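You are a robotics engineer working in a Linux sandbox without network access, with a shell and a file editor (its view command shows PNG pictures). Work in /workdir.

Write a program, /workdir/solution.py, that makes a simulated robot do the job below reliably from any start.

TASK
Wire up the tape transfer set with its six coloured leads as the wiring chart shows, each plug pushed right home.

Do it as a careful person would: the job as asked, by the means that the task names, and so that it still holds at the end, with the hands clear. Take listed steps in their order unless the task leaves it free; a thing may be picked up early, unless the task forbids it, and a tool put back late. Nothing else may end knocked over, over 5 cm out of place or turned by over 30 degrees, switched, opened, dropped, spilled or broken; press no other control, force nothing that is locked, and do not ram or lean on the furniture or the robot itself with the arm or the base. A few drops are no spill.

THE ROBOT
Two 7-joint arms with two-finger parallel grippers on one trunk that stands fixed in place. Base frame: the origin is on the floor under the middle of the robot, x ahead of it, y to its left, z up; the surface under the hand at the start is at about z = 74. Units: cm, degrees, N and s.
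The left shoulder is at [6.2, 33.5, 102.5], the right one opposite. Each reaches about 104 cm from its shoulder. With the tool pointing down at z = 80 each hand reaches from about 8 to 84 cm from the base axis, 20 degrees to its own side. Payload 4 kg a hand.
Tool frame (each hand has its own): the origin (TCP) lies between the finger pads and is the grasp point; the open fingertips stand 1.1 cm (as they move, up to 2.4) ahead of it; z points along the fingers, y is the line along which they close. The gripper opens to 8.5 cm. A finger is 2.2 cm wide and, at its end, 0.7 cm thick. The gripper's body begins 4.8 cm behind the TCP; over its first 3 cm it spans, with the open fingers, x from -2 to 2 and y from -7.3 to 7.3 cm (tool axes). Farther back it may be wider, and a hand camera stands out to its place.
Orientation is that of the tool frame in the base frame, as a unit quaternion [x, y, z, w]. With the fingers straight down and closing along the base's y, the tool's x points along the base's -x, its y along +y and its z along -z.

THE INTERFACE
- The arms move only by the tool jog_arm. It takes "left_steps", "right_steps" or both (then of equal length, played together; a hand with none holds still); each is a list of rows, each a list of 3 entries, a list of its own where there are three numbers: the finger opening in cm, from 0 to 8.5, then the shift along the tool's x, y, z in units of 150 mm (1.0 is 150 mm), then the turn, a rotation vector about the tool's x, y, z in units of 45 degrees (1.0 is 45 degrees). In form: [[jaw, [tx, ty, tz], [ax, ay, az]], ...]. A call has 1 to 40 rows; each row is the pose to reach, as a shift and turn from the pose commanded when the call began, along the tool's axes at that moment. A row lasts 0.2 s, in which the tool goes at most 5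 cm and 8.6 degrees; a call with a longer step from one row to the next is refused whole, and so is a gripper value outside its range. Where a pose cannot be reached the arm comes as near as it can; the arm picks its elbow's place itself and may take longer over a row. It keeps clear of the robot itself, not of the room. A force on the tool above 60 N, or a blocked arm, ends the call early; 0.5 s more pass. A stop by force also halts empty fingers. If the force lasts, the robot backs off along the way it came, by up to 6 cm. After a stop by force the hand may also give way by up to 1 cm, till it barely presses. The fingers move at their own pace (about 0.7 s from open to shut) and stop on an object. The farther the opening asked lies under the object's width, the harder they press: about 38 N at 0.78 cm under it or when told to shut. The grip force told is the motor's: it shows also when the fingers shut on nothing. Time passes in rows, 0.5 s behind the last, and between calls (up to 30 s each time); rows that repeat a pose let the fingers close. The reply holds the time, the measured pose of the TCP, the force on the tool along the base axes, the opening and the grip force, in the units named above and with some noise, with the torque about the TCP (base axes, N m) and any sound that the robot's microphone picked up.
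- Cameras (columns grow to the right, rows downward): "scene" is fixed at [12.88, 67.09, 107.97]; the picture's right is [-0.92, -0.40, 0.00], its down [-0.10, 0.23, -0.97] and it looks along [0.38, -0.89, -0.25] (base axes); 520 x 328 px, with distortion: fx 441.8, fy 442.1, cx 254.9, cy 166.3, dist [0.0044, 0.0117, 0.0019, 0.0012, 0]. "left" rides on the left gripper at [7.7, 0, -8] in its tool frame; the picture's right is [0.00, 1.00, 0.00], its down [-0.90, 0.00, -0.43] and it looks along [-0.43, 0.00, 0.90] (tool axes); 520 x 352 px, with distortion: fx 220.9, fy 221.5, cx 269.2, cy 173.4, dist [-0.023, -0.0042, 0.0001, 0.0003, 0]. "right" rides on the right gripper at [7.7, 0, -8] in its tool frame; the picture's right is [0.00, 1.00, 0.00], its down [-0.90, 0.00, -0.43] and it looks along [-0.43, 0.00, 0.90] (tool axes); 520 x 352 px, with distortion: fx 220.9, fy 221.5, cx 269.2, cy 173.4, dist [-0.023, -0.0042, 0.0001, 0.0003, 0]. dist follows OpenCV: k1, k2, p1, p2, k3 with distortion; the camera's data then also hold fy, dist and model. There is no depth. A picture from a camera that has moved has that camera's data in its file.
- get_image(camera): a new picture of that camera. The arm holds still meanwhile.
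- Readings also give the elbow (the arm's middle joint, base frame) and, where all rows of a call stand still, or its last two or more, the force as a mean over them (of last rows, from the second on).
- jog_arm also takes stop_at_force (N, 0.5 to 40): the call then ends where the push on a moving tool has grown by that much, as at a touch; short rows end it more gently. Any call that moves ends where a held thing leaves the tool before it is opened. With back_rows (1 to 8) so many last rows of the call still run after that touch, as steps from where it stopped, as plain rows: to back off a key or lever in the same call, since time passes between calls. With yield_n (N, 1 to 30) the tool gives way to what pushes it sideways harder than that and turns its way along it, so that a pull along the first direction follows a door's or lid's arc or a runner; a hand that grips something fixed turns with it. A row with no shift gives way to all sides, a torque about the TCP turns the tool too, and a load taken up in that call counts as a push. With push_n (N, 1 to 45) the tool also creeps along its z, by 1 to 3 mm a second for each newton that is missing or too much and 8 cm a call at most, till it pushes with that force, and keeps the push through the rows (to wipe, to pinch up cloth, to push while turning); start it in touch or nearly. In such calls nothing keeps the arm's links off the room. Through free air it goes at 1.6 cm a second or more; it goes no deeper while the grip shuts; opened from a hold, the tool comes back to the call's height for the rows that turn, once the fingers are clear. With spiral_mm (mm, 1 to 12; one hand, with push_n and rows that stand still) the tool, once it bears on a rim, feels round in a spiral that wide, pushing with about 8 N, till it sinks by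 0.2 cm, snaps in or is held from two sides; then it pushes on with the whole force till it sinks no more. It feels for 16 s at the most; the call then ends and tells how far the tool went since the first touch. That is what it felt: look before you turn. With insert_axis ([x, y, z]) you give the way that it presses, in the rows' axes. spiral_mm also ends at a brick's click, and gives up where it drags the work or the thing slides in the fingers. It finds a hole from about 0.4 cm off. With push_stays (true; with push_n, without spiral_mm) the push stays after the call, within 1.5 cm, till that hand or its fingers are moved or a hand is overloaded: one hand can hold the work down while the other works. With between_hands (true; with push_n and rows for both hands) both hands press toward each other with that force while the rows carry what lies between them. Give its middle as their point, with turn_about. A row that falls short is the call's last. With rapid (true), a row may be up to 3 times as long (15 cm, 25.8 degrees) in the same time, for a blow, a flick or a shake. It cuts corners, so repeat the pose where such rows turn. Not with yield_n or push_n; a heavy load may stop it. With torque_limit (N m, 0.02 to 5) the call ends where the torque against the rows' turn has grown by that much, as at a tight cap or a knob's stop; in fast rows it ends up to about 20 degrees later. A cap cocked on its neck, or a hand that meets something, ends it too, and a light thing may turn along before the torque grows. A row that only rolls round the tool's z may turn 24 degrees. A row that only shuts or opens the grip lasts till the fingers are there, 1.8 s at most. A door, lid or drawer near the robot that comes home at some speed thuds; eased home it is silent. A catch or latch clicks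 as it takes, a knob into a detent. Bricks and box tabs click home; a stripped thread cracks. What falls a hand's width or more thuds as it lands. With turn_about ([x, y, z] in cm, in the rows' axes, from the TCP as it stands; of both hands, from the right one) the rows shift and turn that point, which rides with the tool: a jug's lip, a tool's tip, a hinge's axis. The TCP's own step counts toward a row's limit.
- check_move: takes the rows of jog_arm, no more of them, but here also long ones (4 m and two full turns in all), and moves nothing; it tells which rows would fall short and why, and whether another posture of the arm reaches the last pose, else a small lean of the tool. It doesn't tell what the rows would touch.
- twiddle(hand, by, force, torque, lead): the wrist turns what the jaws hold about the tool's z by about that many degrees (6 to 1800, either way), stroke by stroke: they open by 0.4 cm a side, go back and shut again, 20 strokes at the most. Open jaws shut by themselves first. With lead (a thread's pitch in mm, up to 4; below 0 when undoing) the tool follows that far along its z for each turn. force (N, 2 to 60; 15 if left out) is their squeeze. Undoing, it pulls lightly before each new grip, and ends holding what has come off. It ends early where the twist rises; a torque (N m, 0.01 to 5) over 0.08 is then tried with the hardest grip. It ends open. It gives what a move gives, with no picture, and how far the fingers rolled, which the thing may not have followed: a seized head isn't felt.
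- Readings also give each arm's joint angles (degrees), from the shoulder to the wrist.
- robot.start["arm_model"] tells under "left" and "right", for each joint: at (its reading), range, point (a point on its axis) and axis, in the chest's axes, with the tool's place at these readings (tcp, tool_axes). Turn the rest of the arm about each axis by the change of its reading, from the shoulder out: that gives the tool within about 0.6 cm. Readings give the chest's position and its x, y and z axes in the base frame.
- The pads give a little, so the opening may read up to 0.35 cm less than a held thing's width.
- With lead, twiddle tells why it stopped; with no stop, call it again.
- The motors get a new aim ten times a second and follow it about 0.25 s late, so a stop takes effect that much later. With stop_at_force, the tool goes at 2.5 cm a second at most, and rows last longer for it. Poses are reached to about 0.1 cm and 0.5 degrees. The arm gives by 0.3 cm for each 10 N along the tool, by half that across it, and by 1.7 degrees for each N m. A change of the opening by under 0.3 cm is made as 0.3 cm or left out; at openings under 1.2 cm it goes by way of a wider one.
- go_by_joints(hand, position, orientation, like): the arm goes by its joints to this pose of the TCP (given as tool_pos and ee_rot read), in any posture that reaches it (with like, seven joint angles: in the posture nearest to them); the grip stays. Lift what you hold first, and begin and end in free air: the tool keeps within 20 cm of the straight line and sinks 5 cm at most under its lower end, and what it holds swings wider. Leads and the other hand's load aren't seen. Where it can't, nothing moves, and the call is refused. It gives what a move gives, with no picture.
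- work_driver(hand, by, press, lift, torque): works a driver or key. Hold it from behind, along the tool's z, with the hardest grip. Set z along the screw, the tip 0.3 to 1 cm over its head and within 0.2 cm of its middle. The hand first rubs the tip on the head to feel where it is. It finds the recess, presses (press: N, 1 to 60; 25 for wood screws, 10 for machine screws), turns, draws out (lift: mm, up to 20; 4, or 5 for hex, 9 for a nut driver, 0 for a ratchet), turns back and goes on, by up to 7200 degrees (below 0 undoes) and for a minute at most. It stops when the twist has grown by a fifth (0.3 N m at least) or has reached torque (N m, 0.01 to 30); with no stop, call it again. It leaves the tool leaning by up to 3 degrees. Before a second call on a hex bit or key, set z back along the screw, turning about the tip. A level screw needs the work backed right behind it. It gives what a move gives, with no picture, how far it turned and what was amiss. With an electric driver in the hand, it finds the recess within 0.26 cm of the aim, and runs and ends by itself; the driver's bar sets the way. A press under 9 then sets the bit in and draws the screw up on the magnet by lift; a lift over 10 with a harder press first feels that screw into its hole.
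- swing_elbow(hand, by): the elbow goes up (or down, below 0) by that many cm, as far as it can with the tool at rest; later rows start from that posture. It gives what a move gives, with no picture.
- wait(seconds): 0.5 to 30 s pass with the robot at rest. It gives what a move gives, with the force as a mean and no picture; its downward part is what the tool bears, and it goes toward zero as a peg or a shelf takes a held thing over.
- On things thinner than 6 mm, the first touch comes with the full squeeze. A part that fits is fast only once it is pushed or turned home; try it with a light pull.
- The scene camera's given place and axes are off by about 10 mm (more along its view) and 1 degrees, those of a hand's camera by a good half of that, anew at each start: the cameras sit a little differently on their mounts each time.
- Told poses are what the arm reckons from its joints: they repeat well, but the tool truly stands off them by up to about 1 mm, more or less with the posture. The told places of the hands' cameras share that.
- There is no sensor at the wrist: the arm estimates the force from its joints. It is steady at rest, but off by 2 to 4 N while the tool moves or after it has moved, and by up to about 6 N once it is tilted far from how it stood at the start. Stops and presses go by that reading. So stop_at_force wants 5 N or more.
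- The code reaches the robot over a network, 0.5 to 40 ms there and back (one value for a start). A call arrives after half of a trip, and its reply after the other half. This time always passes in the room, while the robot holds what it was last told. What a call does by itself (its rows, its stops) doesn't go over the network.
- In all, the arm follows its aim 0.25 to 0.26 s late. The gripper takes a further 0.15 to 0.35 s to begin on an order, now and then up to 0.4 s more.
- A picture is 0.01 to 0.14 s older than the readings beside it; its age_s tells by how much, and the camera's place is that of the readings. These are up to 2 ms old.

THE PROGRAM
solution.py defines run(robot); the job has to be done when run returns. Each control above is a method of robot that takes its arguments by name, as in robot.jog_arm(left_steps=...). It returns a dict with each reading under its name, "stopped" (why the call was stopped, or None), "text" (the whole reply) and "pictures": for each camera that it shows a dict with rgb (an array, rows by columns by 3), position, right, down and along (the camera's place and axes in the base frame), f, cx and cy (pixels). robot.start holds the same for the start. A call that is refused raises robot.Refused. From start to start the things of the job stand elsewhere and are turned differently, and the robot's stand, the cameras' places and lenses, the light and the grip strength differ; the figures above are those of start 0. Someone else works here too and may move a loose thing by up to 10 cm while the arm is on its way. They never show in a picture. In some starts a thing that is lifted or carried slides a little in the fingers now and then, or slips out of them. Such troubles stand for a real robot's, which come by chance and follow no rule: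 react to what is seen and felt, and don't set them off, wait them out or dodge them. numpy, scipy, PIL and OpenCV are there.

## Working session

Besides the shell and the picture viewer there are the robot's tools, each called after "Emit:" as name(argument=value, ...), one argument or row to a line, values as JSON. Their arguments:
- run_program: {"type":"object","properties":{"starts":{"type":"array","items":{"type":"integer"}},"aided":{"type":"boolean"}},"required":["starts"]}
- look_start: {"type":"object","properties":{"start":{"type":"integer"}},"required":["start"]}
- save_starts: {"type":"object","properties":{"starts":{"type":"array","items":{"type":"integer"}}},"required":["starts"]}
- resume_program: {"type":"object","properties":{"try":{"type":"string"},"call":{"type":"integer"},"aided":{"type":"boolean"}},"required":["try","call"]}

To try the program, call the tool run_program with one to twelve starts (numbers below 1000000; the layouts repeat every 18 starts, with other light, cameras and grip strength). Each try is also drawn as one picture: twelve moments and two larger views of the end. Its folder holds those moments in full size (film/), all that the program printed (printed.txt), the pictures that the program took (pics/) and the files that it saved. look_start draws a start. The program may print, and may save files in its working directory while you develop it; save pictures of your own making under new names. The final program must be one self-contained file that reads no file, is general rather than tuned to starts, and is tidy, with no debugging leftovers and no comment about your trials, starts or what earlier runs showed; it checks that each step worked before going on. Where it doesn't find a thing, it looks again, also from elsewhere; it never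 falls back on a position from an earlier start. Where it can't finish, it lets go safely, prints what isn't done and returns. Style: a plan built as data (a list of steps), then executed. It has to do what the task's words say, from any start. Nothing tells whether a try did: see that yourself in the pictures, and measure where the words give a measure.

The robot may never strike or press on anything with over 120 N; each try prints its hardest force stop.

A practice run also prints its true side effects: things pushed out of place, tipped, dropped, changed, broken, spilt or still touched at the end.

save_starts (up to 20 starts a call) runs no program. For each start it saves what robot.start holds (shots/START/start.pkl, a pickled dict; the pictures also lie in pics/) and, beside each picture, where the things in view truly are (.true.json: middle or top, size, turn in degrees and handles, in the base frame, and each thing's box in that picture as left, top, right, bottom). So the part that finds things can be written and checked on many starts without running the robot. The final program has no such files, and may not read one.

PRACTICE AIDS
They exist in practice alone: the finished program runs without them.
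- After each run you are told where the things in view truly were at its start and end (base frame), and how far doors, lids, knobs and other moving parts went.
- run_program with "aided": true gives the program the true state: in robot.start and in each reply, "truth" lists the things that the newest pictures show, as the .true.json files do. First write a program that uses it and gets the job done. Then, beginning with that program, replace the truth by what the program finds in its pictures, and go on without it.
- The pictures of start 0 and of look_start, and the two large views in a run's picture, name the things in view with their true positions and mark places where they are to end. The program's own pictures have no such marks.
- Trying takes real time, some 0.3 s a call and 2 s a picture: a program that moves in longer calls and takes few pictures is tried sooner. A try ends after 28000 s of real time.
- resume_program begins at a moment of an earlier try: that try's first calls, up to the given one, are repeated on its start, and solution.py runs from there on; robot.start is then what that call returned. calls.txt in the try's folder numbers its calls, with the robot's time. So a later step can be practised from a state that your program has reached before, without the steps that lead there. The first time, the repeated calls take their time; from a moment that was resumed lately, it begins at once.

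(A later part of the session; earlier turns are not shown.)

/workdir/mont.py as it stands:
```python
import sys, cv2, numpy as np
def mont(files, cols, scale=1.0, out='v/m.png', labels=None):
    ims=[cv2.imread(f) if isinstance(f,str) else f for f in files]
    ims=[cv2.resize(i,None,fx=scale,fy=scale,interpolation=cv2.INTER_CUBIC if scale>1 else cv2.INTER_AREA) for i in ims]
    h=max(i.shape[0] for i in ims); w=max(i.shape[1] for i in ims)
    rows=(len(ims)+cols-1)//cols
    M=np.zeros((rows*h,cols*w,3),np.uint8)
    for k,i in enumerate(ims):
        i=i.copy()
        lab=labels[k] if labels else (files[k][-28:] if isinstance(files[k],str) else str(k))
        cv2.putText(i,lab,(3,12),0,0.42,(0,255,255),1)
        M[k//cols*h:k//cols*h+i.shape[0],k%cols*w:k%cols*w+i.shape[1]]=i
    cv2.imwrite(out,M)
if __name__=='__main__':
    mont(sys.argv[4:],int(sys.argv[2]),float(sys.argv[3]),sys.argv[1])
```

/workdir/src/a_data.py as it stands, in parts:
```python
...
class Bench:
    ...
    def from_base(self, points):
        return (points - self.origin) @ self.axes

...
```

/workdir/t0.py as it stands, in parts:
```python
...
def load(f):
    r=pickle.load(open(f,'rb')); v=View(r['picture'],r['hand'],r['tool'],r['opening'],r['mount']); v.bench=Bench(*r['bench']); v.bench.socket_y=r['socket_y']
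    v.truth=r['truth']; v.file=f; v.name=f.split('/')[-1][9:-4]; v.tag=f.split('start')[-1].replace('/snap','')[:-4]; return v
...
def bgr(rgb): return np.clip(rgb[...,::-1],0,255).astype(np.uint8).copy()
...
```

```bash
cd /workdir && cat src/c_leads.py t0.py; ls runs/013*; 
```

```text
# ---------------------------------------------------------------- leads on the table

Plug = namedtuple("Plug", "colour place yaw score")  # place: the middle of its body, (x, y)
HUES = {"blue": 0.0, "green": 90.0, "yellow": 141.0, "red": 223.0}
CELL = 0.1


def along(place, yaw, offsets):
    """The points at (ahead, leftward) offsets from each of the places with their headings."""
    ahead, left = direction(yaw)[..., None, :], direction(yaw + 90)[..., None, :]
    return place[..., None, :] + offsets[..., :1] * ahead + offsets[..., 1:] * left


def patch(back, front, inner, outer):
    """Offsets that cover a strip on either side of a line."""
    across = np.linspace(inner, outer, 2 + int((outer - inner) / 0.15))
    return grid(np.linspace(back, front, 2 + int((front - back) / 0.25)),
                np.r_[across, -across]).reshape(-1, 2)


def disc(diameter):
    return cv2.getStructuringElement(cv2.MORPH_ELLIPSE, (int(diameter / CELL) | 1,) * 2)


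def lead_levels(rgb, seen):
    """For each lead, how far each cell of a flattened picture is covered by it, from 0 to 1."""
    rgb = cv2.GaussianBlur(rgb, (0, 0), 0.6) + 8
    unclipped = rgb.max(-1) < 255
    rgb /= np.median((rgb / rgb.mean(-1, keepdims=True))[seen], 0)
    red, green, blue = np.moveaxis(np.log(rgb), -1, 0)
    chroma = (blue - red) + 1j * (2 * green - red - blue)
    hue, strength = np.degrees(np.angle(chroma)), np.abs(chroma) * seen
    nearest = np.argmin([np.abs(near_angle(hue - own, 0)) for own in HUES.values()], 0)

    def relative(amount, least):
        amount = amount.astype(np.float32)
        return np.clip(2 * amount / np.maximum(cv2.dilate(amount, disc(0.9)), least) - 0.5, 0, 1)

    levels = {colour: relative(np.ptp(rgb, axis=-1) * (nearest == k) * (strength > 0.25), 1.0)
              * (cv2.dilate(np.uint8((nearest == k) & (strength > 0.5)), disc(0.5)))
              for k, colour in enumerate(HUES)}
    plain = seen & (cv2.dilate(np.uint8(strength > 0.5), disc(0.7)) == 0)
    bluish = cv2.GaussianBlur(chroma.real * plain * unclipped, (0, 0), 1.0)
    levels["grey"] = relative(np.minimum(bluish, 0.16), 0.1) * plain
    light = np.uint8(np.minimum(rgb.mean(-1), 255))
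    around = cv2.medianBlur(cv2.morphologyEx(light, cv2.MORPH_CLOSE, disc(1.3)), 45) + 1.0
    beside = cv2.morphologyEx(light, cv2.MORPH_OPEN, disc(2.1)) + 1.0
    lighter = np.log((light + 1.0) / np.maximum(1.05 * around, 1.17 * beside))
    levels["white"] = relative(np.minimum(lighter, 0.3) * (bluish < 0.1), 0.2) * plain
    return {colour: level.astype(np.float32) for colour, level in levels.items()}


class TableMap:
    """A picture laid flat on the table. `levels` tell, from 0 to 1, where each lead shows."""

    CORNER = np.array([TABLE_FRONT - 3, TABLE_RIGHT - 2])

    def __init__(self, view, bench, height=0.5):
        self.eye, self.z = bench.from_base(view.camera()[0]), TABLE + height
        self.points = grid(np.arange(self.CORNER[0], 0.8, CELL),
                           np.arange(self.CORNER[1], TABLE_LEFT + 2, CELL), [self.z])[:, :, 0]
        in_base = bench.to_base(self.points)
        way = self.points - self.eye
        seen = view.shows(in_base) & (np.hypot(way[..., 0], way[..., 1]) < -1.3 * way[..., 2])
        seen &= self.points[..., 0] < 0.5 * way[..., 0] / way[..., 2]
        self.seen = seen.astype(np.float32)
        self.levels = lead_levels(view.colours(in_base), seen)

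    def at(self, layer, points):
        """A layer's values at any array of places."""
        cells = (points - self.CORNER) / CELL
        return map_coordinates(layer, np.moveaxis(cells, -1, 0), order=1)

    def likeness(self, colour, places, yaws):
        """How much the outline at each place and heading is that of a plug with its cord."""
        shape = PLUGS[colour]
        slant = (places - self.eye[:2]) / (self.eye[2] - self.z)
        ahead, aside = (np.abs((slant * direction(yaws + turn)).sum(-1)) for turn in (0, 90))
        long = shape.length / 2 + 0.4 * shape.height * ahead
        wide = (np.hypot(1, aside) * shape.width if shape.round else shape.width + aside * shape.height) / 2
        half = np.stack([long, wide], -1)[..., None, :]

        def mean(shares, extra=(0.0, 0.0)):
            shares = np.array(shares, float).reshape(-1, 2)
            points = along(places, yaws, shares * half + np.sign(shares) * extra)
            seen = np.maximum(self.at(self.seen, points).mean(-1), 0.5)
            return self.at(self.levels[colour], points).mean(-1) / seen

        flanks, front = grid([-0.8, -0.4, 0, 0.4, 0.8], [-1, 1]), grid([1], [-0.5, 0, 0.5])
        sides = mean(flanks, (0, -0.2)) - mean(flanks, (0, 0.2))
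        end = mean(front, (-0.25, 0)) - mean(front, (0.25, 0))
        shoulders = mean([(-1, 1), (-1, -1)], (-0.25, -0.17)) - mean([(-1, 1), (-1, -1)], (0.35, 0))
        tail = mean([(-1.3, 0), (-1.7, 0), (-2.1, 0)]) - mean([(2.1, 0), (2.6, 0)])
        return np.maximum(sides, 0) * (0.1 + 0.35 * end + 0.2 * shoulders + 0.35 * tail)

    def plugs(self, colour):
        """What looks like a plug of that colour, the best first."""
        core = cv2.blur(self.levels[colour], (7, 7))[::2, ::2]
        places = self.points[::2, ::2, :2][(core > 0.62) & (self.points[::2, ::2, 0] < -0.9)]
        if not len(places):
            return []
        yaws = np.arange(0, 360, 10.0)
        scores = np.array([self.likeness(colour, places, np.full(len(places), yaw)) for yaw in yaws])
        found = []
        while len(found) < 5 and scores.max() > 0.2:
            turn, index = np.unravel_index(scores.argmax(), scores.shape)
            found.append(self.refined(colour, places[index], yaws[turn]))
            scores[:, np.linalg.norm(places - places[index], axis=1) < 3.4] = 0
        return sorted(found, key=lambda plug: -plug.score)

    def refined(self, colour, place, yaw):
        """The middle of the best fits around a first guess."""
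        steps = np.linspace(-1, 1, 11)
        tries = np.r_[place, yaw] + grid(0.45 * steps, 0.45 * steps, 12 * steps).reshape(-1, 3)
        scores = self.likeness(colour, tries[:, :2], tries[:, 2])
        best = np.average(tries, 0, np.maximum(scores - 0.92 * scores.max(), 0) + 1e-9)
        return Plug(colour, best[:2], near_angle(best[2], 0), scores.max())

    def cord(self, plug, length=24.0, step=0.6):
        """Follows the cord from the plug's boot: its places, and its headings toward the plug."""
        start = plug.place - 2.3 * direction(plug.yaw)
        paths, totals = np.array([[np.r_[start, plug.yaw]]]), np.zeros(1)
        bends = np.arange(-16, 17, 4.0)
        for _ in range(int(length / step)):
            yaws = paths[:, -1, 2:] + bends
            places = paths[:, -1, None, :2] - step * direction(yaws)
            shown = self.at(self.levels[plug.colour], along(places, yaws, patch(0, 0, 0, 0.15))).mean(-1)
            gains = (totals[:, None] + shown - 0.35 * (bends / 16) ** 2).ravel()
            ends = np.dstack([places, yaws]).reshape(-1, 3)
            order = np.argsort(-gains)
            distinct = np.unique(np.round(ends[order] / [0.15, 0.15, 6]), axis=0, return_index=True)[1]
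            keep = order[np.sort(distinct)[:150]]
            paths = np.concatenate([paths[keep // len(bends)], ends[keep, None]], 1)
            totals = gains[keep]
        return paths[0, 1:, :2], paths[0, 1:, 2]

    def cover(self, colours, place, yaw, offsets):
        """The share of the offsets, from each place and heading, that those leads cover."""
        layer = np.max([self.levels[colour] for colour in colours], 0)
        return (self.at(layer, along(place, yaw, offsets)) > 0.5).mean(-1)

    def hindrance(self, plug):
        """What is in the way of fingers beside the plug: "nothing", a "cord", or "more"."""
        shape, others = PLUGS[plug.colour], [colour for colour in PLUGS if colour != plug.colour]
        half, hued = shape.width / 2, [colour for colour in others if colour in HUES]

        def cover(colours, *strip):
            return self.cover(colours, plug.place, plug.yaw, patch(*strip))

        if cover([plug.colour], -0.9, 0.9, 0, half - 0.3) < 0.85 and cover(others, -0.9, 0.9, 0, half - 0.3) > 0.1:
            return "more"
        beside = along(plug.place, plug.yaw, patch(-1.5, 0.9, half + 0.3, half + 1.2))
        for level in self.levels.values():
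            if (self.at(cv2.morphologyEx(level, cv2.MORPH_OPEN, disc(0.8)), beside) > 0.6).mean() > 0.04:
                return "more"
        if (cover(PLUGS, -1.5, 0.9, half + 0.4, half + 1.2) > 0.03
                or cover(hued, -2.0, shape.length / 2 + shape.nose, 0, half + 0.4) > 0.015):
            return "cord"
        return "nothing"
import sys,glob,pickle,time
exec(''.join(open(f).read() for f in sorted(glob.glob('src/*.py'))))
np.set_printoptions(precision=2,suppress=True,linewidth=200)
from mont import mont
def load(f):
    r=pickle.load(open(f,'rb')); v=View(r['picture'],r['hand'],r['tool'],r['opening'],r['mount']); v.bench=Bench(*r['bench']); v.bench.socket_y=r['socket_y']
    v.truth=r['truth']; v.file=f; v.name=f.split('/')[-1][9:-4]; v.tag=f.split('start')[-1].replace('/snap','')[:-4]; return v
def views(pat): return [load(f) for f in sorted(glob.glob(pat))]
def bgr(rgb): return np.clip(rgb[...,::-1],0,255).astype(np.uint8).copy()
def true_plugs(v,col):
    return [(v.bench.from_base(np.array(t['centre'])),t['yaw']+90-v.bench.yaw,t.get('tilt')) for t in v.truth or [] if t['name']==col+' plug']
PAL=dict(yellow=(0,220,255),white=(255,255,255),red=(0,0,255),green=(0,200,0),grey=(255,0,255),blue=(255,100,0))
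def show(v,centre,half=(7,12),scale=2,m=None,draw=None):
    m=m or TableMap(v,v.bench)
    P=grid(centre[0]+np.arange(half[0],-half[0],-.1/scale),centre[1]+np.arange(half[1],-half[1],-.1/scale),[74.5])[:,:,0]
    im=bgr(255*(v.colours(v.bench.to_base(P))/255)**.8)
    L=np.clip(sum(m.at(m.levels[c],P[...,:2])[...,None]*PAL[c] for c in PAL)+40*(1-m.at(m.seen,P[...,:2]))[...,None],0,255).astype(np.uint8)
    px=lambda p:(int((centre[1]+half[1]-p[1])*10*scale),int((centre[0]+half[0]-p[0])*10*scale))
    if draw: draw(im,px,m)
    return np.hstack([im,L])
runs/013_start18:
calls.txt
film
film.png
out.txt
pics
printed.txt
snap_000_views_from.pkl
snap_001_views_from.pkl
snap_002_sight_fingertip.pkl
snap_003_views_from.pkl
snap_004_views_from.pkl
snap_005_sight_fingertip.pkl
snap_006_views_from.pkl
snap_007_views_from.pkl
snap_008_views_from.pkl
snap_009_views_from.pkl
snap_010_views_from.pkl
snap_011_views_from.pkl
snap_012_views_from.pkl
snap_013_views_from.pkl
snap_014_map_from.pkl
snap_015_map_from.pkl
snap_016_aim_at.pkl
snap_017_map_from.pkl
snap_018_map_from.pkl
snap_019_map_from.pkl
snap_020_map_from.pkl
snap_021_aim_at.pkl
snap_022_map_from.pkl
snap_023_map_from.pkl
snap_024_map_from.pkl
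snap_025_map_from.pkl
snap_026_aim_at.pkl
snap_027_map_from.pkl
snap_028_map_from.pkl
snap_029_aim_at.pkl
snap_030_map_from.pkl
snap_031_map_from.pkl
snap_032_map_from.pkl
snap_033_map_from.pkl
snap_034_aim_at.pkl
snap_035_map_from.pkl
snap_036_map_from.pkl
snap_037_map_from.pkl
snap_038_map_from.pkl
snap_039_map_from.pkl
snap_040_map_from.pkl
snap_041_map_from.pkl
snap_042_map_from.pkl
snap_043_map_from.pkl
snap_044_map_from.pkl
snap_045_map_from.pkl
snap_046_map_from.pkl
snap_047_map_from.pkl
snap_048_map_from.pkl
snap_049_map_from.pkl
snap_050_aim_at.pkl
snap_051_held.pkl
snap_052_map_from.pkl
snap_053_map_from.pkl
snap_054_map_from.pkl
snap_055_aim_at.pkl
snap_056_held.pkl
snap_057_map_from.pkl
snap_058_map_from.pkl
snap_059_aim_at.pkl
snap_060_held.pkl
snap_061_map_from.pkl
snap_062_map_from.pkl
snap_063_aim_at.pkl
snap_064_map_from.pkl
snap_065_map_from.pkl
snap_066_aim_at.pkl
snap_067_held.pkl
snap_068_map_from.pkl
snap_069_map_from.pkl
snap_070_map_from.pkl
snap_071_aim_at.pkl
snap_072_map_from.pkl
snap_073_map_from.pkl
snap_074_aim_at.pkl
snap_075_held.pkl
snap_076_map_from.pkl
snap_077_map_from.pkl
snap_078_aim_at.pkl
snap_079_held.pkl
snap_080_map_from.pkl
snap_081_map_from.pkl
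snap_082_map_from.pkl
snap_083_map_from.pkl
snap_084_map_from.pkl
snap_085_map_from.pkl
snap_086_aim_at.pkl
snap_087_held.pkl
snap_088_map_from.pkl
snap_089_map_from.pkl
snap_090_aim_at.pkl
snap_091_held.pkl
snap_092_map_from.pkl
snap_093_map_from.pkl
snap_094_aim_at.pkl
snap_095_map_from.pkl
snap_096_map_from.pkl
snap_097_aim_at.pkl
snap_098_held.pkl
snap_099_map_from.pkl
snap_100_map_from.pkl
snap_101_map_from.pkl
snap_102_map_from.pkl
snap_103_map_from.pkl
snap_104_map_from.pkl
snap_105_map_from.pkl
snap_106_aim_at.pkl
snap_107_map_from.pkl
snap_108_map_from.pkl
snap_109_map_from.pkl
snap_110_aim_at.pkl
snap_111_map_from.pkl
snap_112_map_from.pkl
snap_113_map_from.pkl
snap_114_map_from.pkl
snap_115_map_from.pkl
snap_116_map_from.pkl
snap_117_aim_at.pkl
snap_118_map_from.pkl
snap_119_map_from.pkl
snap_120_map_from.pkl
snap_121_aim_at.pkl
snap_122_map_from.pkl
snap_123_map_from.pkl
snap_124_map_from.pkl
snap_125_map_from.pkl
snap_126_map_from.pkl
snap_127_map_from.pkl
snap_128_aim_at.pkl
snap_129_map_from.pkl
snap_130_map_from.pkl
snap_131_aim_at.pkl
snap_132_held.pkl
snap_133_map_from.pkl
snap_134_map_from.pkl
snap_135_aim_at.pkl
snap_136_map_from.pkl
snap_137_map_from.pkl
snap_138_map_from.pkl
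snap_139_map_from.pkl
snap_140_aim_at.pkl
snap_141_held.pkl
snap_142_map_from.pkl
snap_143_map_from.pkl
snap_144_aim_at.pkl
snap_145_map_from.pkl
snap_146_map_from.pkl
snap_147_map_from.pkl
snap_148_map_from.pkl
snap_149_aim_at.pkl
snap_150_map_from.pkl
snap_151_map_from.pkl
snap_152_aim_at.pkl
snap_153_held.pkl
solution.py

runs/013_start20:
calls.txt
film
film.png
out.txt
pics
printed.txt
snap_000_views_from.pkl
snap_001_views_from.pkl
snap_002_sight_fingertip.pkl
snap_003_views_from.pkl
snap_004_views_from.pkl
snap_005_sight_fingertip.pkl
snap_006_views_from.pkl
snap_007_views_from.pkl
snap_008_views_from.pkl
snap_009_views_from.pkl
snap_010_views_from.pkl
snap_011_views_from.pkl
snap_012_views_from.pkl
snap_013_views_from.pkl
snap_014_map_from.pkl
snap_015_map_from.pkl
snap_016_map_from.pkl
snap_017_map_from.pkl
snap_018_aim_at.pkl
snap_019_map_from.pkl
snap_020_map_from.pkl
snap_021_map_from.pkl
snap_022_map_from.pkl
snap_023_aim_at.pkl
snap_024_map_from.pkl
snap_025_map_from.pkl
snap_026_map_from.pkl
snap_027_map_from.pkl
snap_028_aim_at.pkl
snap_029_map_from.pkl
snap_030_map_from.pkl
snap_031_map_from.pkl
snap_032_map_from.pkl
snap_033_map_from.pkl
snap_034_map_from.pkl
snap_035_aim_at.pkl
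snap_036_map_from.pkl
snap_037_map_from.pkl
snap_038_map_from.pkl
snap_039_map_from.pkl
snap_040_map_from.pkl
snap_041_map_from.pkl
snap_042_map_from.pkl
snap_043_map_from.pkl
snap_044_map_from.pkl
snap_045_map_from.pkl
snap_046_aim_at.pkl
snap_047_map_from.pkl
snap_048_map_from.pkl
snap_049_map_from.pkl
snap_050_map_from.pkl
snap_051_map_from.pkl
snap_052_map_from.pkl
snap_053_map_from.pkl
snap_054_map_from.pkl
snap_055_map_from.pkl
snap_056_map_from.pkl
snap_057_aim_at.pkl
snap_058_map_from.pkl
snap_059_map_from.pkl
snap_060_aim_at.pkl
snap_061_map_from.pkl
snap_062_map_from.pkl
snap_063_map_from.pkl
snap_064_map_from.pkl
snap_065_aim_at.pkl
snap_066_held.pkl
snap_067_map_from.pkl
snap_068_map_from.pkl
snap_069_aim_at.pkl
snap_070_held.pkl
snap_071_map_from.pkl
snap_072_map_from.pkl
snap_073_aim_at.pkl
snap_074_held.pkl
snap_075_map_from.pkl
snap_076_map_from.pkl
snap_077_aim_at.pkl
snap_078_map_from.pkl
snap_079_map_from.pkl
snap_080_aim_at.pkl
snap_081_map_from.pkl
snap_082_map_from.pkl
snap_083_map_from.pkl
snap_084_map_from.pkl
snap_085_aim_at.pkl
snap_086_map_from.pkl
snap_087_map_from.pkl
snap_088_aim_at.pkl
snap_089_map_from.pkl
snap_090_map_from.pkl
snap_091_map_from.pkl
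snap_092_map_from.pkl
snap_093_aim_at.pkl
snap_094_map_from.pkl
snap_095_map_from.pkl
snap_096_aim_at.pkl
snap_097_held.pkl
snap_098_map_from.pkl
snap_099_map_from.pkl
snap_100_aim_at.pkl
snap_101_held.pkl
snap_102_map_from.pkl
snap_103_map_from.pkl
snap_104_aim_at.pkl
snap_105_held.pkl
snap_106_map_from.pkl
snap_107_map_from.pkl
snap_108_aim_at.pkl
snap_109_map_from.pkl
snap_110_map_from.pkl
snap_111_aim_at.pkl
snap_112_held.pkl
snap_113_map_from.pkl
snap_114_map_from.pkl
snap_115_aim_at.pkl
snap_116_map_from.pkl
snap_117_map_from.pkl
snap_118_aim_at.pkl
snap_119_map_from.pkl
snap_120_map_from.pkl
snap_121_aim_at.pkl
snap_122_held.pkl
snap_123_map_from.pkl
snap_124_map_from.pkl
snap_125_aim_at.pkl
snap_126_map_from.pkl
snap_127_map_from.pkl
snap_128_aim_at.pkl
snap_129_held.pkl
snap_130_map_from.pkl
snap_131_map_from.pkl
snap_132_aim_at.pkl
snap_133_held.pkl
snap_134_map_from.pkl
snap_135_map_from.pkl
snap_136_aim_at.pkl
snap_137_held.pkl
snap_138_map_from.pkl
snap_139_map_from.pkl
snap_140_aim_at.pkl
snap_141_held.pkl
snap_142_map_from.pkl
snap_143_map_from.pkl
snap_144_aim_at.pkl
snap_145_held.pkl
snap_146_map_from.pkl
snap_147_map_from.pkl
snap_148_aim_at.pkl
snap_149_held.pkl
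snap_150_map_from.pkl
snap_151_map_from.pkl
snap_152_aim_at.pkl
snap_153_held.pkl
snap_154_map_from.pkl
snap_155_map_from.pkl
snap_156_aim_at.pkl
snap_157_held.pkl
snap_158_map_from.pkl
snap_159_map_from.pkl
snap_160_aim_at.pkl
snap_161_held.pkl
snap_162_map_from.pkl
snap_163_map_from.pkl
snap_164_aim_at.pkl
snap_165_held.pkl
snap_166_map_from.pkl
snap_167_map_from.pkl
snap_168_aim_at.pkl
snap_169_held.pkl
snap_170_map_from.pkl
snap_171_map_from.pkl
snap_172_aim_at.pkl
snap_173_held.pkl
snap_174_map_from.pkl
snap_175_map_from.pkl
snap_176_aim_at.pkl
snap_177_held.pkl
snap_178_map_from.pkl
snap_179_map_from.pkl
snap_180_aim_at.pkl
snap_181_held.pkl
solution.py

runs/013_start22:
calls.txt
film
film.png
out.txt
pics
printed.txt
snap_000_views_from.pkl
snap_001_views_from.pkl
snap_002_sight_fingertip.pkl
snap_003_views_from.pkl
snap_004_views_from.pkl
snap_005_sight_fingertip.pkl
snap_006_views_from.pkl
snap_007_views_from.pkl
snap_008_views_from.pkl
snap_009_views_from.pkl
snap_010_views_from.pkl
snap_011_views_from.pkl
snap_012_views_from.pkl
snap_013_views_from.pkl
snap_014_map_from.pkl
snap_015_map_from.pkl
snap_016_aim_at.pkl
snap_017_map_from.pkl
snap_018_map_from.pkl
snap_019_map_from.pkl
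snap_020_map_from.pkl
snap_021_aim_at.pkl
snap_022_map_from.pkl
snap_023_map_from.pkl
snap_024_map_from.pkl
snap_025_map_from.pkl
snap_026_aim_at.pkl
snap_027_map_from.pkl
snap_028_map_from.pkl
snap_029_map_from.pkl
snap_030_map_from.pkl
snap_031_aim_at.pkl
snap_032_map_from.pkl
snap_033_map_from.pkl
snap_034_map_from.pkl
snap_035_map_from.pkl
snap_036_map_from.pkl
snap_037_map_from.pkl
snap_038_map_from.pkl
snap_039_map_from.pkl
snap_040_map_from.pkl
snap_041_map_from.pkl
snap_042_map_from.pkl
snap_043_map_from.pkl
snap_044_map_from.pkl
snap_045_map_from.pkl
snap_046_aim_at.pkl
snap_047_held.pkl
snap_048_map_from.pkl
snap_049_map_from.pkl
snap_050_aim_at.pkl
snap_051_held.pkl
snap_052_map_from.pkl
snap_053_map_from.pkl
snap_054_aim_at.pkl
snap_055_held.pkl
snap_056_map_from.pkl
snap_057_map_from.pkl
snap_058_aim_at.pkl
snap_059_held.pkl
snap_060_map_from.pkl
snap_061_map_from.pkl
snap_062_aim_at.pkl
snap_063_held.pkl
snap_064_map_from.pkl
snap_065_map_from.pkl
snap_066_aim_at.pkl
snap_067_map_from.pkl
snap_068_map_from.pkl
snap_069_aim_at.pkl
snap_070_held.pkl
snap_071_map_from.pkl
snap_072_map_from.pkl
snap_073_aim_at.pkl
snap_074_held.pkl
snap_075_map_from.pkl
snap_076_map_from.pkl
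snap_077_map_from.pkl
snap_078_aim_at.pkl
snap_079_held.pkl
snap_080_map_from.pkl
snap_081_map_from.pkl
snap_082_aim_at.pkl
snap_083_held.pkl
snap_084_map_from.pkl
snap_085_map_from.pkl
snap_086_aim_at.pkl
snap_087_held.pkl
snap_088_map_from.pkl
snap_089_map_from.pkl
snap_090_aim_at.pkl
snap_091_held.pkl
snap_092_map_from.pkl
snap_093_map_from.pkl
snap_094_aim_at.pkl
snap_095_held.pkl
snap_096_map_from.pkl
snap_097_map_from.pkl
snap_098_aim_at.pkl
snap_099_held.pkl
snap_100_map_from.pkl
snap_101_map_from.pkl
snap_102_aim_at.pkl
snap_103_held.pkl
snap_104_map_from.pkl
snap_105_map_from.pkl
snap_106_aim_at.pkl
snap_107_held.pkl
snap_108_map_from.pkl
snap_109_map_from.pkl
snap_110_aim_at.pkl
snap_111_held.pkl
snap_112_map_from.pkl
snap_113_map_from.pkl
snap_114_aim_at.pkl
snap_115_held.pkl
snap_116_map_from.pkl
snap_117_map_from.pkl
snap_118_aim_at.pkl
snap_119_held.pkl
snap_120_map_from.pkl
snap_121_map_from.pkl
snap_122_aim_at.pkl
snap_123_held.pkl
snap_124_map_from.pkl
snap_125_map_from.pkl
snap_126_aim_at.pkl
snap_127_held.pkl
snap_128_map_from.pkl
snap_129_map_from.pkl
snap_130_aim_at.pkl
snap_131_held.pkl
snap_132_map_from.pkl
snap_133_map_from.pkl
snap_134_aim_at.pkl
snap_135_held.pkl
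snap_136_map_from.pkl
snap_137_map_from.pkl
snap_138_aim_at.pkl
snap_139_held.pkl
snap_140_map_from.pkl
snap_141_map_from.pkl
snap_142_aim_at.pkl
snap_143_held.pkl
solution.py

runs/013_start30:
calls.txt
film
film.png
out.txt
pics
printed.txt
snap_000_views_from.pkl
snap_001_views_from.pkl
snap_002_sight_fingertip.pkl
snap_003_views_from.pkl
snap_004_views_from.pkl
snap_005_sight_fingertip.pkl
snap_006_views_from.pkl
snap_007_views_from.pkl
snap_008_views_from.pkl
snap_009_views_from.pkl
snap_010_views_from.pkl
snap_011_views_from.pkl
snap_012_views_from.pkl
snap_013_views_from.pkl
snap_014_map_from.pkl
snap_015_map_from.pkl
snap_016_aim_at.pkl
snap_017_map_from.pkl
snap_018_map_from.pkl
snap_019_map_from.pkl
snap_020_map_from.pkl
snap_021_map_from.pkl
snap_022_map_from.pkl
snap_023_map_from.pkl
snap_024_map_from.pkl
snap_025_map_from.pkl
snap_026_map_from.pkl
snap_027_map_from.pkl
snap_028_map_from.pkl
snap_029_map_from.pkl
snap_030_map_from.pkl
snap_031_map_from.pkl
snap_032_map_from.pkl
snap_033_map_from.pkl
snap_034_map_from.pkl
snap_035_aim_at.pkl
snap_036_map_from.pkl
snap_037_map_from.pkl
snap_038_map_from.pkl
snap_039_map_from.pkl
snap_040_aim_at.pkl
snap_041_map_from.pkl
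snap_042_map_from.pkl
snap_043_map_from.pkl
snap_044_map_from.pkl
snap_045_map_from.pkl
snap_046_map_from.pkl
snap_047_map_from.pkl
snap_048_map_from.pkl
snap_049_map_from.pkl
snap_050_map_from.pkl
snap_051_map_from.pkl
snap_052_map_from.pkl
snap_053_map_from.pkl
snap_054_map_from.pkl
snap_055_map_from.pkl
snap_056_map_from.pkl
snap_057_map_from.pkl
snap_058_map_from.pkl
snap_059_map_from.pkl
snap_060_map_from.pkl
snap_061_aim_at.pkl
snap_062_map_from.pkl
snap_063_map_from.pkl
snap_064_aim_at.pkl
snap_065_map_from.pkl
snap_066_map_from.pkl
snap_067_map_from.pkl
snap_068_map_from.pkl
snap_069_aim_at.pkl
snap_070_map_from.pkl
snap_071_map_from.pkl
snap_072_aim_at.pkl
snap_073_map_from.pkl
snap_074_map_from.pkl
snap_075_map_from.pkl
snap_076_map_from.pkl
snap_077_aim_at.pkl
snap_078_map_from.pkl
snap_079_map_from.pkl
snap_080_aim_at.pkl
snap_081_held.pkl
snap_082_map_from.pkl
snap_083_map_from.pkl
snap_084_aim_at.pkl
snap_085_held.pkl
snap_086_map_from.pkl
snap_087_map_from.pkl
snap_088_aim_at.pkl
snap_089_held.pkl
snap_090_map_from.pkl
snap_091_map_from.pkl
snap_092_map_from.pkl
snap_093_aim_at.pkl
snap_094_held.pkl
snap_095_map_from.pkl
snap_096_map_from.pkl
snap_097_aim_at.pkl
snap_098_held.pkl
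snap_099_map_from.pkl
snap_100_map_from.pkl
snap_101_aim_at.pkl
snap_102_held.pkl
snap_103_map_from.pkl
snap_104_map_from.pkl
snap_105_aim_at.pkl
snap_106_held.pkl
snap_107_map_from.pkl
snap_108_map_from.pkl
snap_109_aim_at.pkl
snap_110_held.pkl
snap_111_map_from.pkl
snap_112_map_from.pkl
snap_113_aim_at.pkl
snap_114_held.pkl
snap_115_map_from.pkl
snap_116_map_from.pkl
snap_117_aim_at.pkl
snap_118_held.pkl
snap_119_map_from.pkl
snap_120_map_from.pkl
snap_121_aim_at.pkl
snap_122_held.pkl
snap_123_map_from.pkl
snap_124_map_from.pkl
snap_125_aim_at.pkl
snap_126_held.pkl
snap_127_map_from.pkl
snap_128_map_from.pkl
snap_129_aim_at.pkl
snap_130_held.pkl
snap_131_map_from.pkl
snap_132_map_from.pkl
snap_133_aim_at.pkl
snap_134_held.pkl
snap_135_map_from.pkl
snap_136_map_from.pkl
snap_137_aim_at.pkl
snap_138_held.pkl
snap_139_map_from.pkl
snap_140_map_from.pkl
snap_141_aim_at.pkl
snap_142_map_from.pkl
snap_143_map_from.pkl
snap_144_aim_at.pkl
snap_145_map_from.pkl
snap_146_map_from.pkl
snap_147_aim_at.pkl
snap_148_held.pkl
snap_149_map_from.pkl
snap_150_map_from.pkl
snap_151_aim_at.pkl
snap_152_held.pkl
snap_153_map_from.pkl
snap_154_map_from.pkl
snap_155_aim_at.pkl
snap_156_map_from.pkl
snap_157_map_from.pkl
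snap_158_aim_at.pkl
snap_159_map_from.pkl
snap_160_map_from.pkl
snap_161_aim_at.pkl
snap_162_held.pkl
solution.py
```

```bash
cd /workdir && for s in 22 20; do echo == $s; awk '/STEP plug_in \(.grey., .right/{p=1} p' runs/013_start$s/out.txt | grep -v "LOOK\|travel\|park" | head -48 | cut -c1-200; done
```

```text
== 22
STEP plug_in ('grey', 'right') t 664.4 calls None
>> locate [grey, right]
   loose_plugs [., grey] -> [Plug(grey, [-12.81 -63.55], -79.22, 0.87)]
   loose_plugs [., grey] -> [Plug(grey, [-12.76 -63.58], -78.97, 0.96)]
 < locate [grey, right] -> Sight(Plug(grey, [-12.76 -63.58], -78.97, 0.96), ., .)
   plugging_grip [Plug(grey, [-12.76 -63.58], -78.97, 0.96), right, monitor PICTURE] -> Grip(right, [-12.94 -62.64  76.61 -78.97  16.     0.  ], 3.00)
   hindrance [Plug(grey, [-12.76 -63.58], -78.97, 0.96)] -> nothing
   aim_at [Grip(right, [-12.94 -62.64  76.61 -78.97  16.     0.  ], 3.00), Plug(grey, [-12.76 -63.58], -78.97, 0.96)] -> Grip(right, [-12.97 -62.66  76.61 -79.33  16.     0.  ], 3.00)
    r take  [-12.97 -62.66  78.11 -79.33  16.     0.  ] e [ 0.07  0.12 -0.03 -0.34 -0.34 -0.1 ] F [-0.1 -2.   0.9] w 3.01 q   t 680.3
    r settle  [-12.97 -62.66  78.11 -79.33  16.     0.  ] e [-0.05  0.04 -0.03 -0.07  0.09  0.07] F [-0.2 -0.4 -0.9] w 3.01 q   t 681.2
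    r settle  [-12.97 -62.66  78.11 -79.33  16.     0.  ] e [0.06 0.04 0.01 0.09 0.09 0.05] F [-0.9 -0.4 -1.5] w 3.01 q   t 682.1
    r settle  [-12.97 -62.66  78.11 -79.33  16.     0.  ] e [-0.08 -0.06  0.02  0.09  0.09  0.05] F [ 0.1 -1.4 -0.3] w 3.01 q   t 683.0
    r take  [-12.97 -62.66  77.16 -79.33  16.     0.  ] e [-0.06 -0.05  0.04  0.09  0.09  0.05] F [-1.3 -1.3  1.4] w 3.01 q   t 684.2
    r take  [-12.97 -62.66  76.41 -79.33  16.     0.  ] e [-0.03 -0.04  0.21  0.09  0.09  0.05] F [-1.2 -2.3  4.6] w 3.01 q   t 685.5
    r take  [-12.97 -62.66  76.67 -79.33  16.     0.  ] e [-0.04 -0.04  0.02  0.09  0.09  0.05] F [-1.1 -2.2  0.1] w 3.01 q   t 686.4
    r take  [-12.97 -62.66  76.67 -79.33  16.     0.  ] e [-0.04 -0.04  0.03  0.09  0.09  0.05] F [-0.9 -2.   0.4] w 1.98 q   t 688.3
   take [Grip(right, [-12.97 -62.66  76.61 -79.33  16.     0.  ], 3.00), 2.00] -> True
>> plug_with [Grip(right, [-12.97 -62.66  76.61 -79.33  16.     0.  ], 3.00), grey, monitor PICTURE]
    r plug_with  [ -4.21 -40.62  82.65   0.    16.     0.  ] e [-0.05 -0.02  0.08  0.    0.1   0.13] F [-2.3 -2.   0.6] w 1.98 q   t 696.1
    r plug_with  [ -3.71 -40.62  80.15   0.    16.     0.  ] e [-0.15 -0.04  0.06  0.   -0.02  0.13] F [ 0.  -1.7  1.6] w 1.98 q   t 697.5
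    r settle  [ -3.71 -40.62  80.15   0.    16.     0.  ] e [ 0.07  0.03 -0.03  0.    0.1   0.13] F [-1.6 -1.   0.8] w 1.98 q   t 698.4
    r settle  [ -3.71 -40.62  80.15   0.    16.     0.  ] e [ 0.05 -0.01  0.    0.   -0.02  0.13] F [-1.1 -1.4  0.4] w 1.98 q   t 699.3
    r settle  [ -3.71 -40.62  80.15   0.    16.     0.  ] e [-0.04  0.01  0.01  0.05 -0.13 -0.34] F [ 1.  -0.1  0. ] w 1.98 q   t 700.2
    r push_home  [ -3.11 -40.62  80.15   0.    16.     0.  ] e [-0.07  0.02  0.04  0.05 -0.13 -0.34] F [-2.4 -1.9  0.4] w 1.98 q   t 701.8
    r push_home  [ -2.86 -40.67  80.16  -0.04  16.09   0.24] e [-0.15  0.   -0.    0.15 -0.22 -0.12] F [-3.7 -0.4 -0.9] w 1.98 q   t 702.9
    r push_home  [ -2.61 -40.68  80.14  -0.12  16.18   0.16] e [-0.29 -0.01  0.05  0.1  -0.31 -0.14] F [-7.4 -1.5  1.2] w 1.98 q   t 704.0
    r push_home  [ -2.36 -40.72  80.17  -0.1   16.27   0.15] e [-0.46  0.08 -0.02  0.3  -0.29 -0.28] F [-10.6  -0.7   1.8] w 1.98 q   t 705.2
    r push_home  [ -2.11 -40.74  80.23  -0.24  16.28   0.24] e [-0.62  0.06 -0.07  0.45  0.16 -0.25] F [-8.   0.7 -5.5] w 1.98 q   t 706.3
    r push_home  [ -1.86 -40.72  80.06  -0.39  15.97   0.25] e [-0.84  0.02  0.08  0.57  0.71  0.32] F [-16.6  -1.7   5.2] w 1.98 q   t 707.4
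    r push_home  [ -1.61 -40.77  80.22  -0.52  15.5   -0.15] e [-1.1   0.04 -0.08  0.71  1.06  0.83] F [-23.7  -2.   -2.5] w 1.98 q   t 708.5
    r push_home  [ -1.36 -40.83  80.14  -0.65  15.11  -0.62] e [-1.3   0.13 -0.04  0.72  1.8   1.21] F [-23.5  -2.1   1.2] w 1.98 q   t 709.7
    r push_home  [ -1.11 -40.89  80.18  -0.7   14.47  -1.03] e [-1.59  0.2  -0.07  0.85  2.21  1.37] F [-29.4  -3.3  -0.2] w 1.98 q   t 710.8
    r push_home  [ -0.86 -40.98  80.17  -0.81  14.    -1.27] e [-1.85  0.28 -0.05  0.94  2.55  1.5 ] F [-27.8   2.    1.7] w 1.98 q   t 711.9
    r push_home  [ -0.61 -40.92  80.22  -0.9   13.61  -1.43] e [-2.14  0.22 -0.07  1.11  2.6   1.41] F [-33.4   0.9   3.2] w 1.98 q   t 713.1
   push_home [right, [ -3.21 -40.62  80.15   0.    16.     0.  ], 0.90] -> False
    r plug_with  [ -4.21 -40.62  80.15   0.    16.     0.  ] e [-0.07 -0.04  0.02 -0.18 -0.13 -0.31] F [ 1.5 -0.5 -0.6] w 1.98 q   t 715.8
    r plug_with  [-12.21 -40.62  83.15   0.    16.     0.  ] e [-0.08  0.01  0.04 -0.06 -0.13 -0.32] F [ 1.6 -1.3 -0.4] w 1.98 q   t 717.7
 < plug_with [Grip(right, [-12.97 -62.66  76.61 -79.33  16.     0.  ], 3.00), grey, monitor PICTURE] -> False
   laying_pose [Sight(Plug(grey, [-12.76 -63.58], -78.97, 0.96), ., .), right, Grip(right, [-12.97 -62.66  76.61 -79.33  16.     0.  ], 3.00), [-16.   -46.62]] -> [-14.03 -46.68  76.61 -90.36  16.    
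    r carry  [-14.03 -46.68  76.61 -90.36  16.     0.  ] e [-0.06 -0.06  0.1   0.05  0.17 -0.02] F [ 0.1 -1.2  2.4] w 1.98 q   t 724.4
    r carry  [-14.03 -46.68  76.76 -90.36  16.     0.  ] e [-0.07 -0.06  0.02  0.05  0.17 -0.02] F [-0.6 -1.7  0.5] w 1.98 q   t 725.3
    r let_go  [-14.03 -46.68  76.76 -90.36  16.    -0.  ] e [-0.07 -0.05  0.02  0.05  0.17 -0.02] F [-0.4 -1.5  0.7] w 3.01 q   t 726.9
    r let_go  [-14.03 -46.68  82.76 -90.36  16.    -0.  ] e [-0.05 -0.07  0.07  0.15  0.18  0.13] F [ 0.4 -1.  -2.1] w 3.01 q   t 728.0
>> locate [grey, right]
   loose_plugs [., grey] -> [Plug(grey, [-13.23 -49.22], -73.54, 0.90)]
   loose_plugs [., grey] -> [Plug(grey, [-13.27 -49.21], -72.44, 0.99)]
 < locate [grey, right] -> Sight(Plug(grey, [-13.27 -49.21], -72.44, 0.99), ., .)
   plugging_grip [Plug(grey, [-13.27 -49.21], -72.44, 0.99), right, monitor PICTURE] -> Grip(right, [-13.56 -48.29  76.61 -72.44  16.     0.  ], 3.00)
== 20
STEP plug_in ('grey', 'right') t 1028.8 calls None
>> locate [grey, right]
   loose_plugs [., grey] -> [Plug(grey, [-15.04 -61.86], -76.82, 0.64)]
   loose_plugs [., grey] -> [Plug(grey, [-14.97 -61.91], -76.60, 0.66)]
 < locate [grey, right] -> Sight(Plug(grey, [-14.97 -61.91], -76.60, 0.66), ., .)
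   plugging_grip [Plug(grey, [-14.97 -61.91], -76.60, 0.66), right, monitor PICTURE] -> Grip(right, [-15.19 -60.98  76.61 -76.6   16.     0.  ], 3.00)
   hindrance [Plug(grey, [-14.97 -61.91], -76.60, 0.66)] -> cord
>> shift [Sight(Plug(grey, [-14.97 -61.91], -76.60, 0.66), ., .), right, [-17.97 -61.91], 0]
   hindrance [Plug(grey, [-14.97 -61.91], -76.60, 0.66)] -> cord
   carrying_grip [Plug(grey, [-14.97 -61.91], -76.60, 0.66), right, 0.45] -> Grip(right, [-15.03 -61.62  76.85 -76.6    0.     0.  ], 3.00)
   laying_pose [Sight(Plug(grey, [-14.97 -61.91], -76.60, 0.66), ., .), right, Grip(right, [-15.03 -61.62  76.85 -76.6    0.     0.  ], 3.00), [-17.97 -61.91]] -> [-14.08 -59.62  76.85 -75.     0.    
   aim_at [Grip(right, [-15.03 -61.62  76.85 -76.6    0.     0.  ], 3.00), Plug(grey, [-14.97 -61.91], -76.60, 0.66)] -> Grip(right, [-15.04 -61.65  76.85 -75.64   0.     0.  ], 3.00)
    r take  [-15.04 -61.65  78.35 -75.64   0.     0.  ] e [ 0.06  0.07 -0.01 -0.04 -0.3   0.2 ] F [-0.2  0.3  0.3] w 3.0 q   t 1044.4
    r settle  [-15.04 -61.65  78.35 -75.64   0.     0.  ] e [ 0.04 -0.03  0.01 -0.04  0.07 -0.09] F [ 0.3 -0.7  0. ] w 3.0 q   t 1045.3
    r settle  [-15.04 -61.65  78.35 -75.64   0.     0.  ] e [ 0.04 -0.03 -0.   -0.04  0.07 -0.09] F [ 0.1 -0.7  0. ] w 3.0 q   t 1046.2
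    r settle  [-15.04 -61.65  78.35 -75.64   0.     0.  ] e [-0.04  0.02 -0.   -0.04  0.07 -0.09] F [ 0.  -0.7  0.4] w 3.0 q   t 1047.2
    r take  [-15.04 -61.65  77.4  -75.64   0.     0.  ] e [-0.03  0.02 -0.01  0.47  0.07 -0.09] F [0.5 1.  1.3] w 3.0 q   t 1048.3
    r take  [-15.04 -61.65  76.65 -75.64   0.     0.  ] e [-0.07  0.02 -0.03  0.47  0.07 -0.09] F [-1.   1.   1.4] w 3.0 q   t 1049.6
    r take  [-15.04 -61.65  76.9  -75.64   0.     0.  ] e [-0.09  0.04 -0.02  0.47  0.16 -0.02] F [-1.3  1.   0.1] w 3.0 q   t 1050.5
    r take  [-15.04 -61.65  76.9  -75.64  -0.     0.  ] e [-0.09  0.04 -0.01  0.47  0.16 -0.02] F [-1.1  1.4  0.2] w 1.99 q   t 1052.4
   take [Grip(right, [-15.04 -61.65  76.85 -75.64   0.     0.  ], 3.00), 2.00] -> True
    r carry  [-14.08 -59.62  79.35 -75.     0.     0.  ] e [-0.05  0.05  0.01  0.24  0.16 -0.02] F [-0.9  0.3 -0.8] w 1.99 q   t 1055.3
    r carry  [-14.08 -59.62  77.   -75.    -0.     0.  ] e [-0.07  0.05 -0.    0.24  0.16 -0.02] F [-0.4  1.4  1.4] w 1.99 q   t 1057.0
    r let_go  [-14.08 -59.62  77.   -75.    -0.     0.  ] e [-0.07  0.05  0.    0.24  0.16 -0.02] F [-0.4  1.4  1.4] w 3.0 q   t 1058.5
    r let_go  [-14.08 -59.62  83.   -75.     0.     0.  ] e [-0.05  0.11 -0.01  0.24  0.16 -0.02] F [ 0.3  0.9 -1.3] w 3.0 q   t 1059.6
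 < shift [Sight(Plug(grey, [-14.97 -61.91], -76.60, 0.66), ., .), right, [-17.97 -61.91], 0] -> None
>> locate [grey, right]
   loose_plugs [., grey] -> [Plug(grey, [-14.12 -59.86], -75.82, 0.68)]
   loose_plugs [., grey] -> [Plug(grey, [-14.09 -59.92], -74.08, 0.77)]
 < locate [grey, right] -> Sight(Plug(grey, [-14.09 -59.92], -74.08, 0.77), ., .)
   plugging_grip [Plug(grey, [-14.09 -59.92], -74.08, 0.77), right, monitor PICTURE] -> Grip(right, [-14.35 -58.99  76.61 -74.08  16.     0.  ], 3.00)
   hindrance [Plug(grey, [-14.09 -59.92], -74.08, 0.77)] -> nothing
   aim_at [Grip(right, [-14.35 -58.99  76.61 -74.08  16.     0.  ], 3.00), Plug(grey, [-14.09 -59.92], -74.08, 0.77)] -> Grip(right, [-14.35 -59.05  76.61 -74.87  16.     0.  ], 3.00)
    r take  [-14.35 -59.05  78.11 -74.87  16.     0.  ] e [-0.1   0.04  0.03  0.61  0.03  0.17] F [-0.1  1.8  0.5] w 3.0 q   t 1071.2
    r settle  [-14.35 -59.05  78.11 -74.87  16.     0.  ] e [-0.    0.01 -0.06 -0.23 -0.    0.13] F [0.6 0.6 0.1] w 3.0 q   t 1072.2
    r settle  [-14.35 -59.05  78.11 -74.87  16.     0.  ] e [ 0.09 -0.01  0.08 -0.37  0.02  0.31] F [0.4 0.1 0.3] w 3.0 q   t 1073.1
    r settle  [-14.35 -59.05  78.11 -74.87  16.     0.  ] e [ 0.02  0.02 -0.05  0.26  0.25 -0.47] F [ 0.2  0.8 -0.2] w 3.0 q   t 1074.0
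    r take  [-14.35 -59.05  77.16 -74.87  16.     0.  ] e [-0.01  0.02 -0.08  0.26  0.25 -0.47] F [-0.3 -0.4 -0.1] w 3.0 q   t 1075.1
    r take  [-14.35 -59.05  76.41 -74.87  16.     0.  ] e [-0.    0.04  0.12  0.22  0.13 -0.28] F [-0.6  1.7  5. ] w 3.0 q   t 1076.4
    r take  [-14.35 -59.05  76.66 -74.87  16.     0.  ] e [-0.04  0.03 -0.    0.25  0.16 -0.54] F [-0.5  2.6 -0.7] w 3.0 q   t 1077.3
    r take  [-14.35 -59.05  76.66 -74.87  16.    -0.  ] e [-0.04  0.03 -0.    0.25  0.16 -0.54] F [-0.5  2.5 -0.4] w 1.99 q   t 1079.3
   take [Grip(right, [-14.35 -59.05  76.61 -74.87  16.     0.  ], 3.00), 2.00] -> True
>> plug_with [Grip(right, [-14.35 -59.05  76.61 -74.87  16.     0.  ], 3.00), grey, monitor PICTURE]
    r plug_with  [ -4.21 -40.6   82.61   0.    16.     0.  ] e [-0.13  0.06 -0.23  0.25 -0.37 -0.14] F [ 0.2  1.2 -1.2] w 1.99 q   t 1086.5
    r plug_with  [ -3.71 -40.6   80.11   0.    16.     0.  ] e [-0.15  0.02 -0.25  0.25 -0.37 -0.14] F [-0.8  1.7  0.3] w 1.99 q   t 1087.8
    r settle  [ -3.71 -40.6   80.11   0.    16.     0.  ] e [ 0.07  0.07  0.07  0.25 -0.37 -0.14] F [ 0.3  1.6 -0.8] w 1.99 q   t 1088.8
    r settle  [ -3.71 -40.6   80.11   0.    16.     0.  ] e [-0.01 -0.03  0.02 -0.06  0.32  0.13] F [ 0.8  0.2 -1.7] w 1.99 q   t 1089.7
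    r push_home  [ -3.11 -40.6   80.11   0.    16.     0.  ] e [-0.08  0.    0.   -0.06  0.32  0.13] F [ 0.2  2.1 -1.2] w 1.99 q   t 1091.0
```

```bash
cd /workdir && awk '/STEP plug_in \(.grey., .left/{p=1} p' runs/013_start22/out.txt | grep "push_home\|LOOK.*held" | head -10 | cut -c1-200; cat > /tmp/a.py <<'E'
exec(open('t0.py').read())
ims=[]
for f in ['runs/013_start22/snap_083_held.pkl','runs/013_start22/snap_087_held.pkl','runs/013_start22/snap_115_held.pkl','runs/013_start22/snap_143_held.pkl']:
    v=load(f); ims.append(cv2.resize(bgr(v.rgb),None,fx=1.5,fy=1.5))
    tp=v.bench.from_base(v.tool_position); print(f,tp)
    for t in v.truth:
        c=v.bench.from_base(np.array(t.get('centre') or t.get('top')))
        if np.linalg.norm(c-tp)<6 or 'monitor' in t['name']: print('  ',t['name'],c,{k:t[k] for k in t if k not in('name','centre','box')})
cv2.imwrite('v/m.png',np.vstack([np.hstack(ims[:2]),np.hstack(ims[2:])]))
E
python /tmp/a.py | cut -c1-220
```

```text
  LOOK 83 held
    l push_home  [ -2.78 -23.6   80.06   0.     8.     0.  ] e [-0.17 -0.01 -0.01 -0.11 -0.2   0.24] F [-3.   0.2  1. ] w 1.98 q   t 651.4
    l push_home  [ -2.53 -23.64  80.08   0.08   8.14  -0.17] e [-0.34  0.01 -0.05 -0.19 -0.46  0.53] F [-4.8  0.9  0.4] w 1.98 q   t 652.5
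    l push_home  [ -2.28 -23.66  80.07   0.16   8.37  -0.42] e [-0.48  0.   -0.05  0.16 -0.69  0.29] F [-8.4  2.5  2.7] w 1.98 q   t 653.6
    l push_home  [ -2.03 -23.63  80.14  -0.07   8.59  -0.33] e [-0.71 -0.03 -0.13  0.05 -0.79  0.34] F [-10.6   3.    3.3] w 1.98 q   t 654.8
    l push_home  [ -1.78 -23.59  80.22  -0.06   8.73  -0.34] e [-0.95 -0.07 -0.19 -0.07 -1.28  0.47] F [-12.3   3.3   3.1] w 1.98 q   t 655.9
    l push_home  [ -1.53 -23.53  80.3    0.03   9.12  -0.43] e [-1.06 -0.13 -0.24 -0.15 -1.78  0.56] F [-16.    3.2   1.9] w 1.98 q   t 657.0
    l push_home  [ -1.28 -23.48  80.34   0.12   9.58  -0.52] e [-1.33 -0.17 -0.31 -0.35 -1.67  0.66] F [-18.    3.2   2. ] w 1.98 q   t 658.1
    l push_home  [ -1.03 -23.43  80.39   0.28   9.64  -0.61] e [-1.55 -0.22 -0.34 -0.52 -2.08  0.75] F [-20.8   3.2   2. ] w 1.98 q   t 659.3
    l push_home  [ -0.78 -23.38  80.43   0.45   9.95  -0.71] e [-1.36 -0.25 -0.42 -0.26 -1.68  0.36] F [-18.6   2.    0.8] w 1.98 q  heard: snap t 660.4
runs/013_start22/snap_083_held.pkl [ -3.42 -23.61  80.06]
   red plug [ -1.45 -19.45  78.  ] {'size': [1.2, 1.2, 4.7], 'yaw': -90.0, 'tilt': 90, 'foot_top_z': [77.3, 78.7]}
   grey plug [ -2.74 -23.55  78.1 ] {'size': [2.0, 1.1, 4.6], 'yaw': -90.0, 'tilt': 90, 'foot_top_z': [77.5, 78.6]}
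   green plug [ -1.24 -27.65  78.  ] {'size': [1.0, 1.0, 5.1], 'yaw': -90.0, 'tilt': 90, 'foot_top_z': [77.5, 78.5]}
runs/013_start22/snap_087_held.pkl [ -3.75 -40.61  80.16]
   grey plug [ -3.01 -40.65  78.  ] {'size': [2.0, 1.1, 4.6], 'yaw': -91.0, 'tilt': 90, 'foot_top_z': [77.5, 78.6]}
runs/013_start22/snap_115_held.pkl [ -4.19 -45.61  80.17]
   green plug [ -3.1  -45.55  78.  ] {'size': [1.0, 1.0, 5.1], 'yaw': -91.0, 'tilt': 90, 'foot_top_z': [77.4, 78.6]}
runs/013_start22/snap_143_held.pkl [ -3.41 -56.14  80.21]
```

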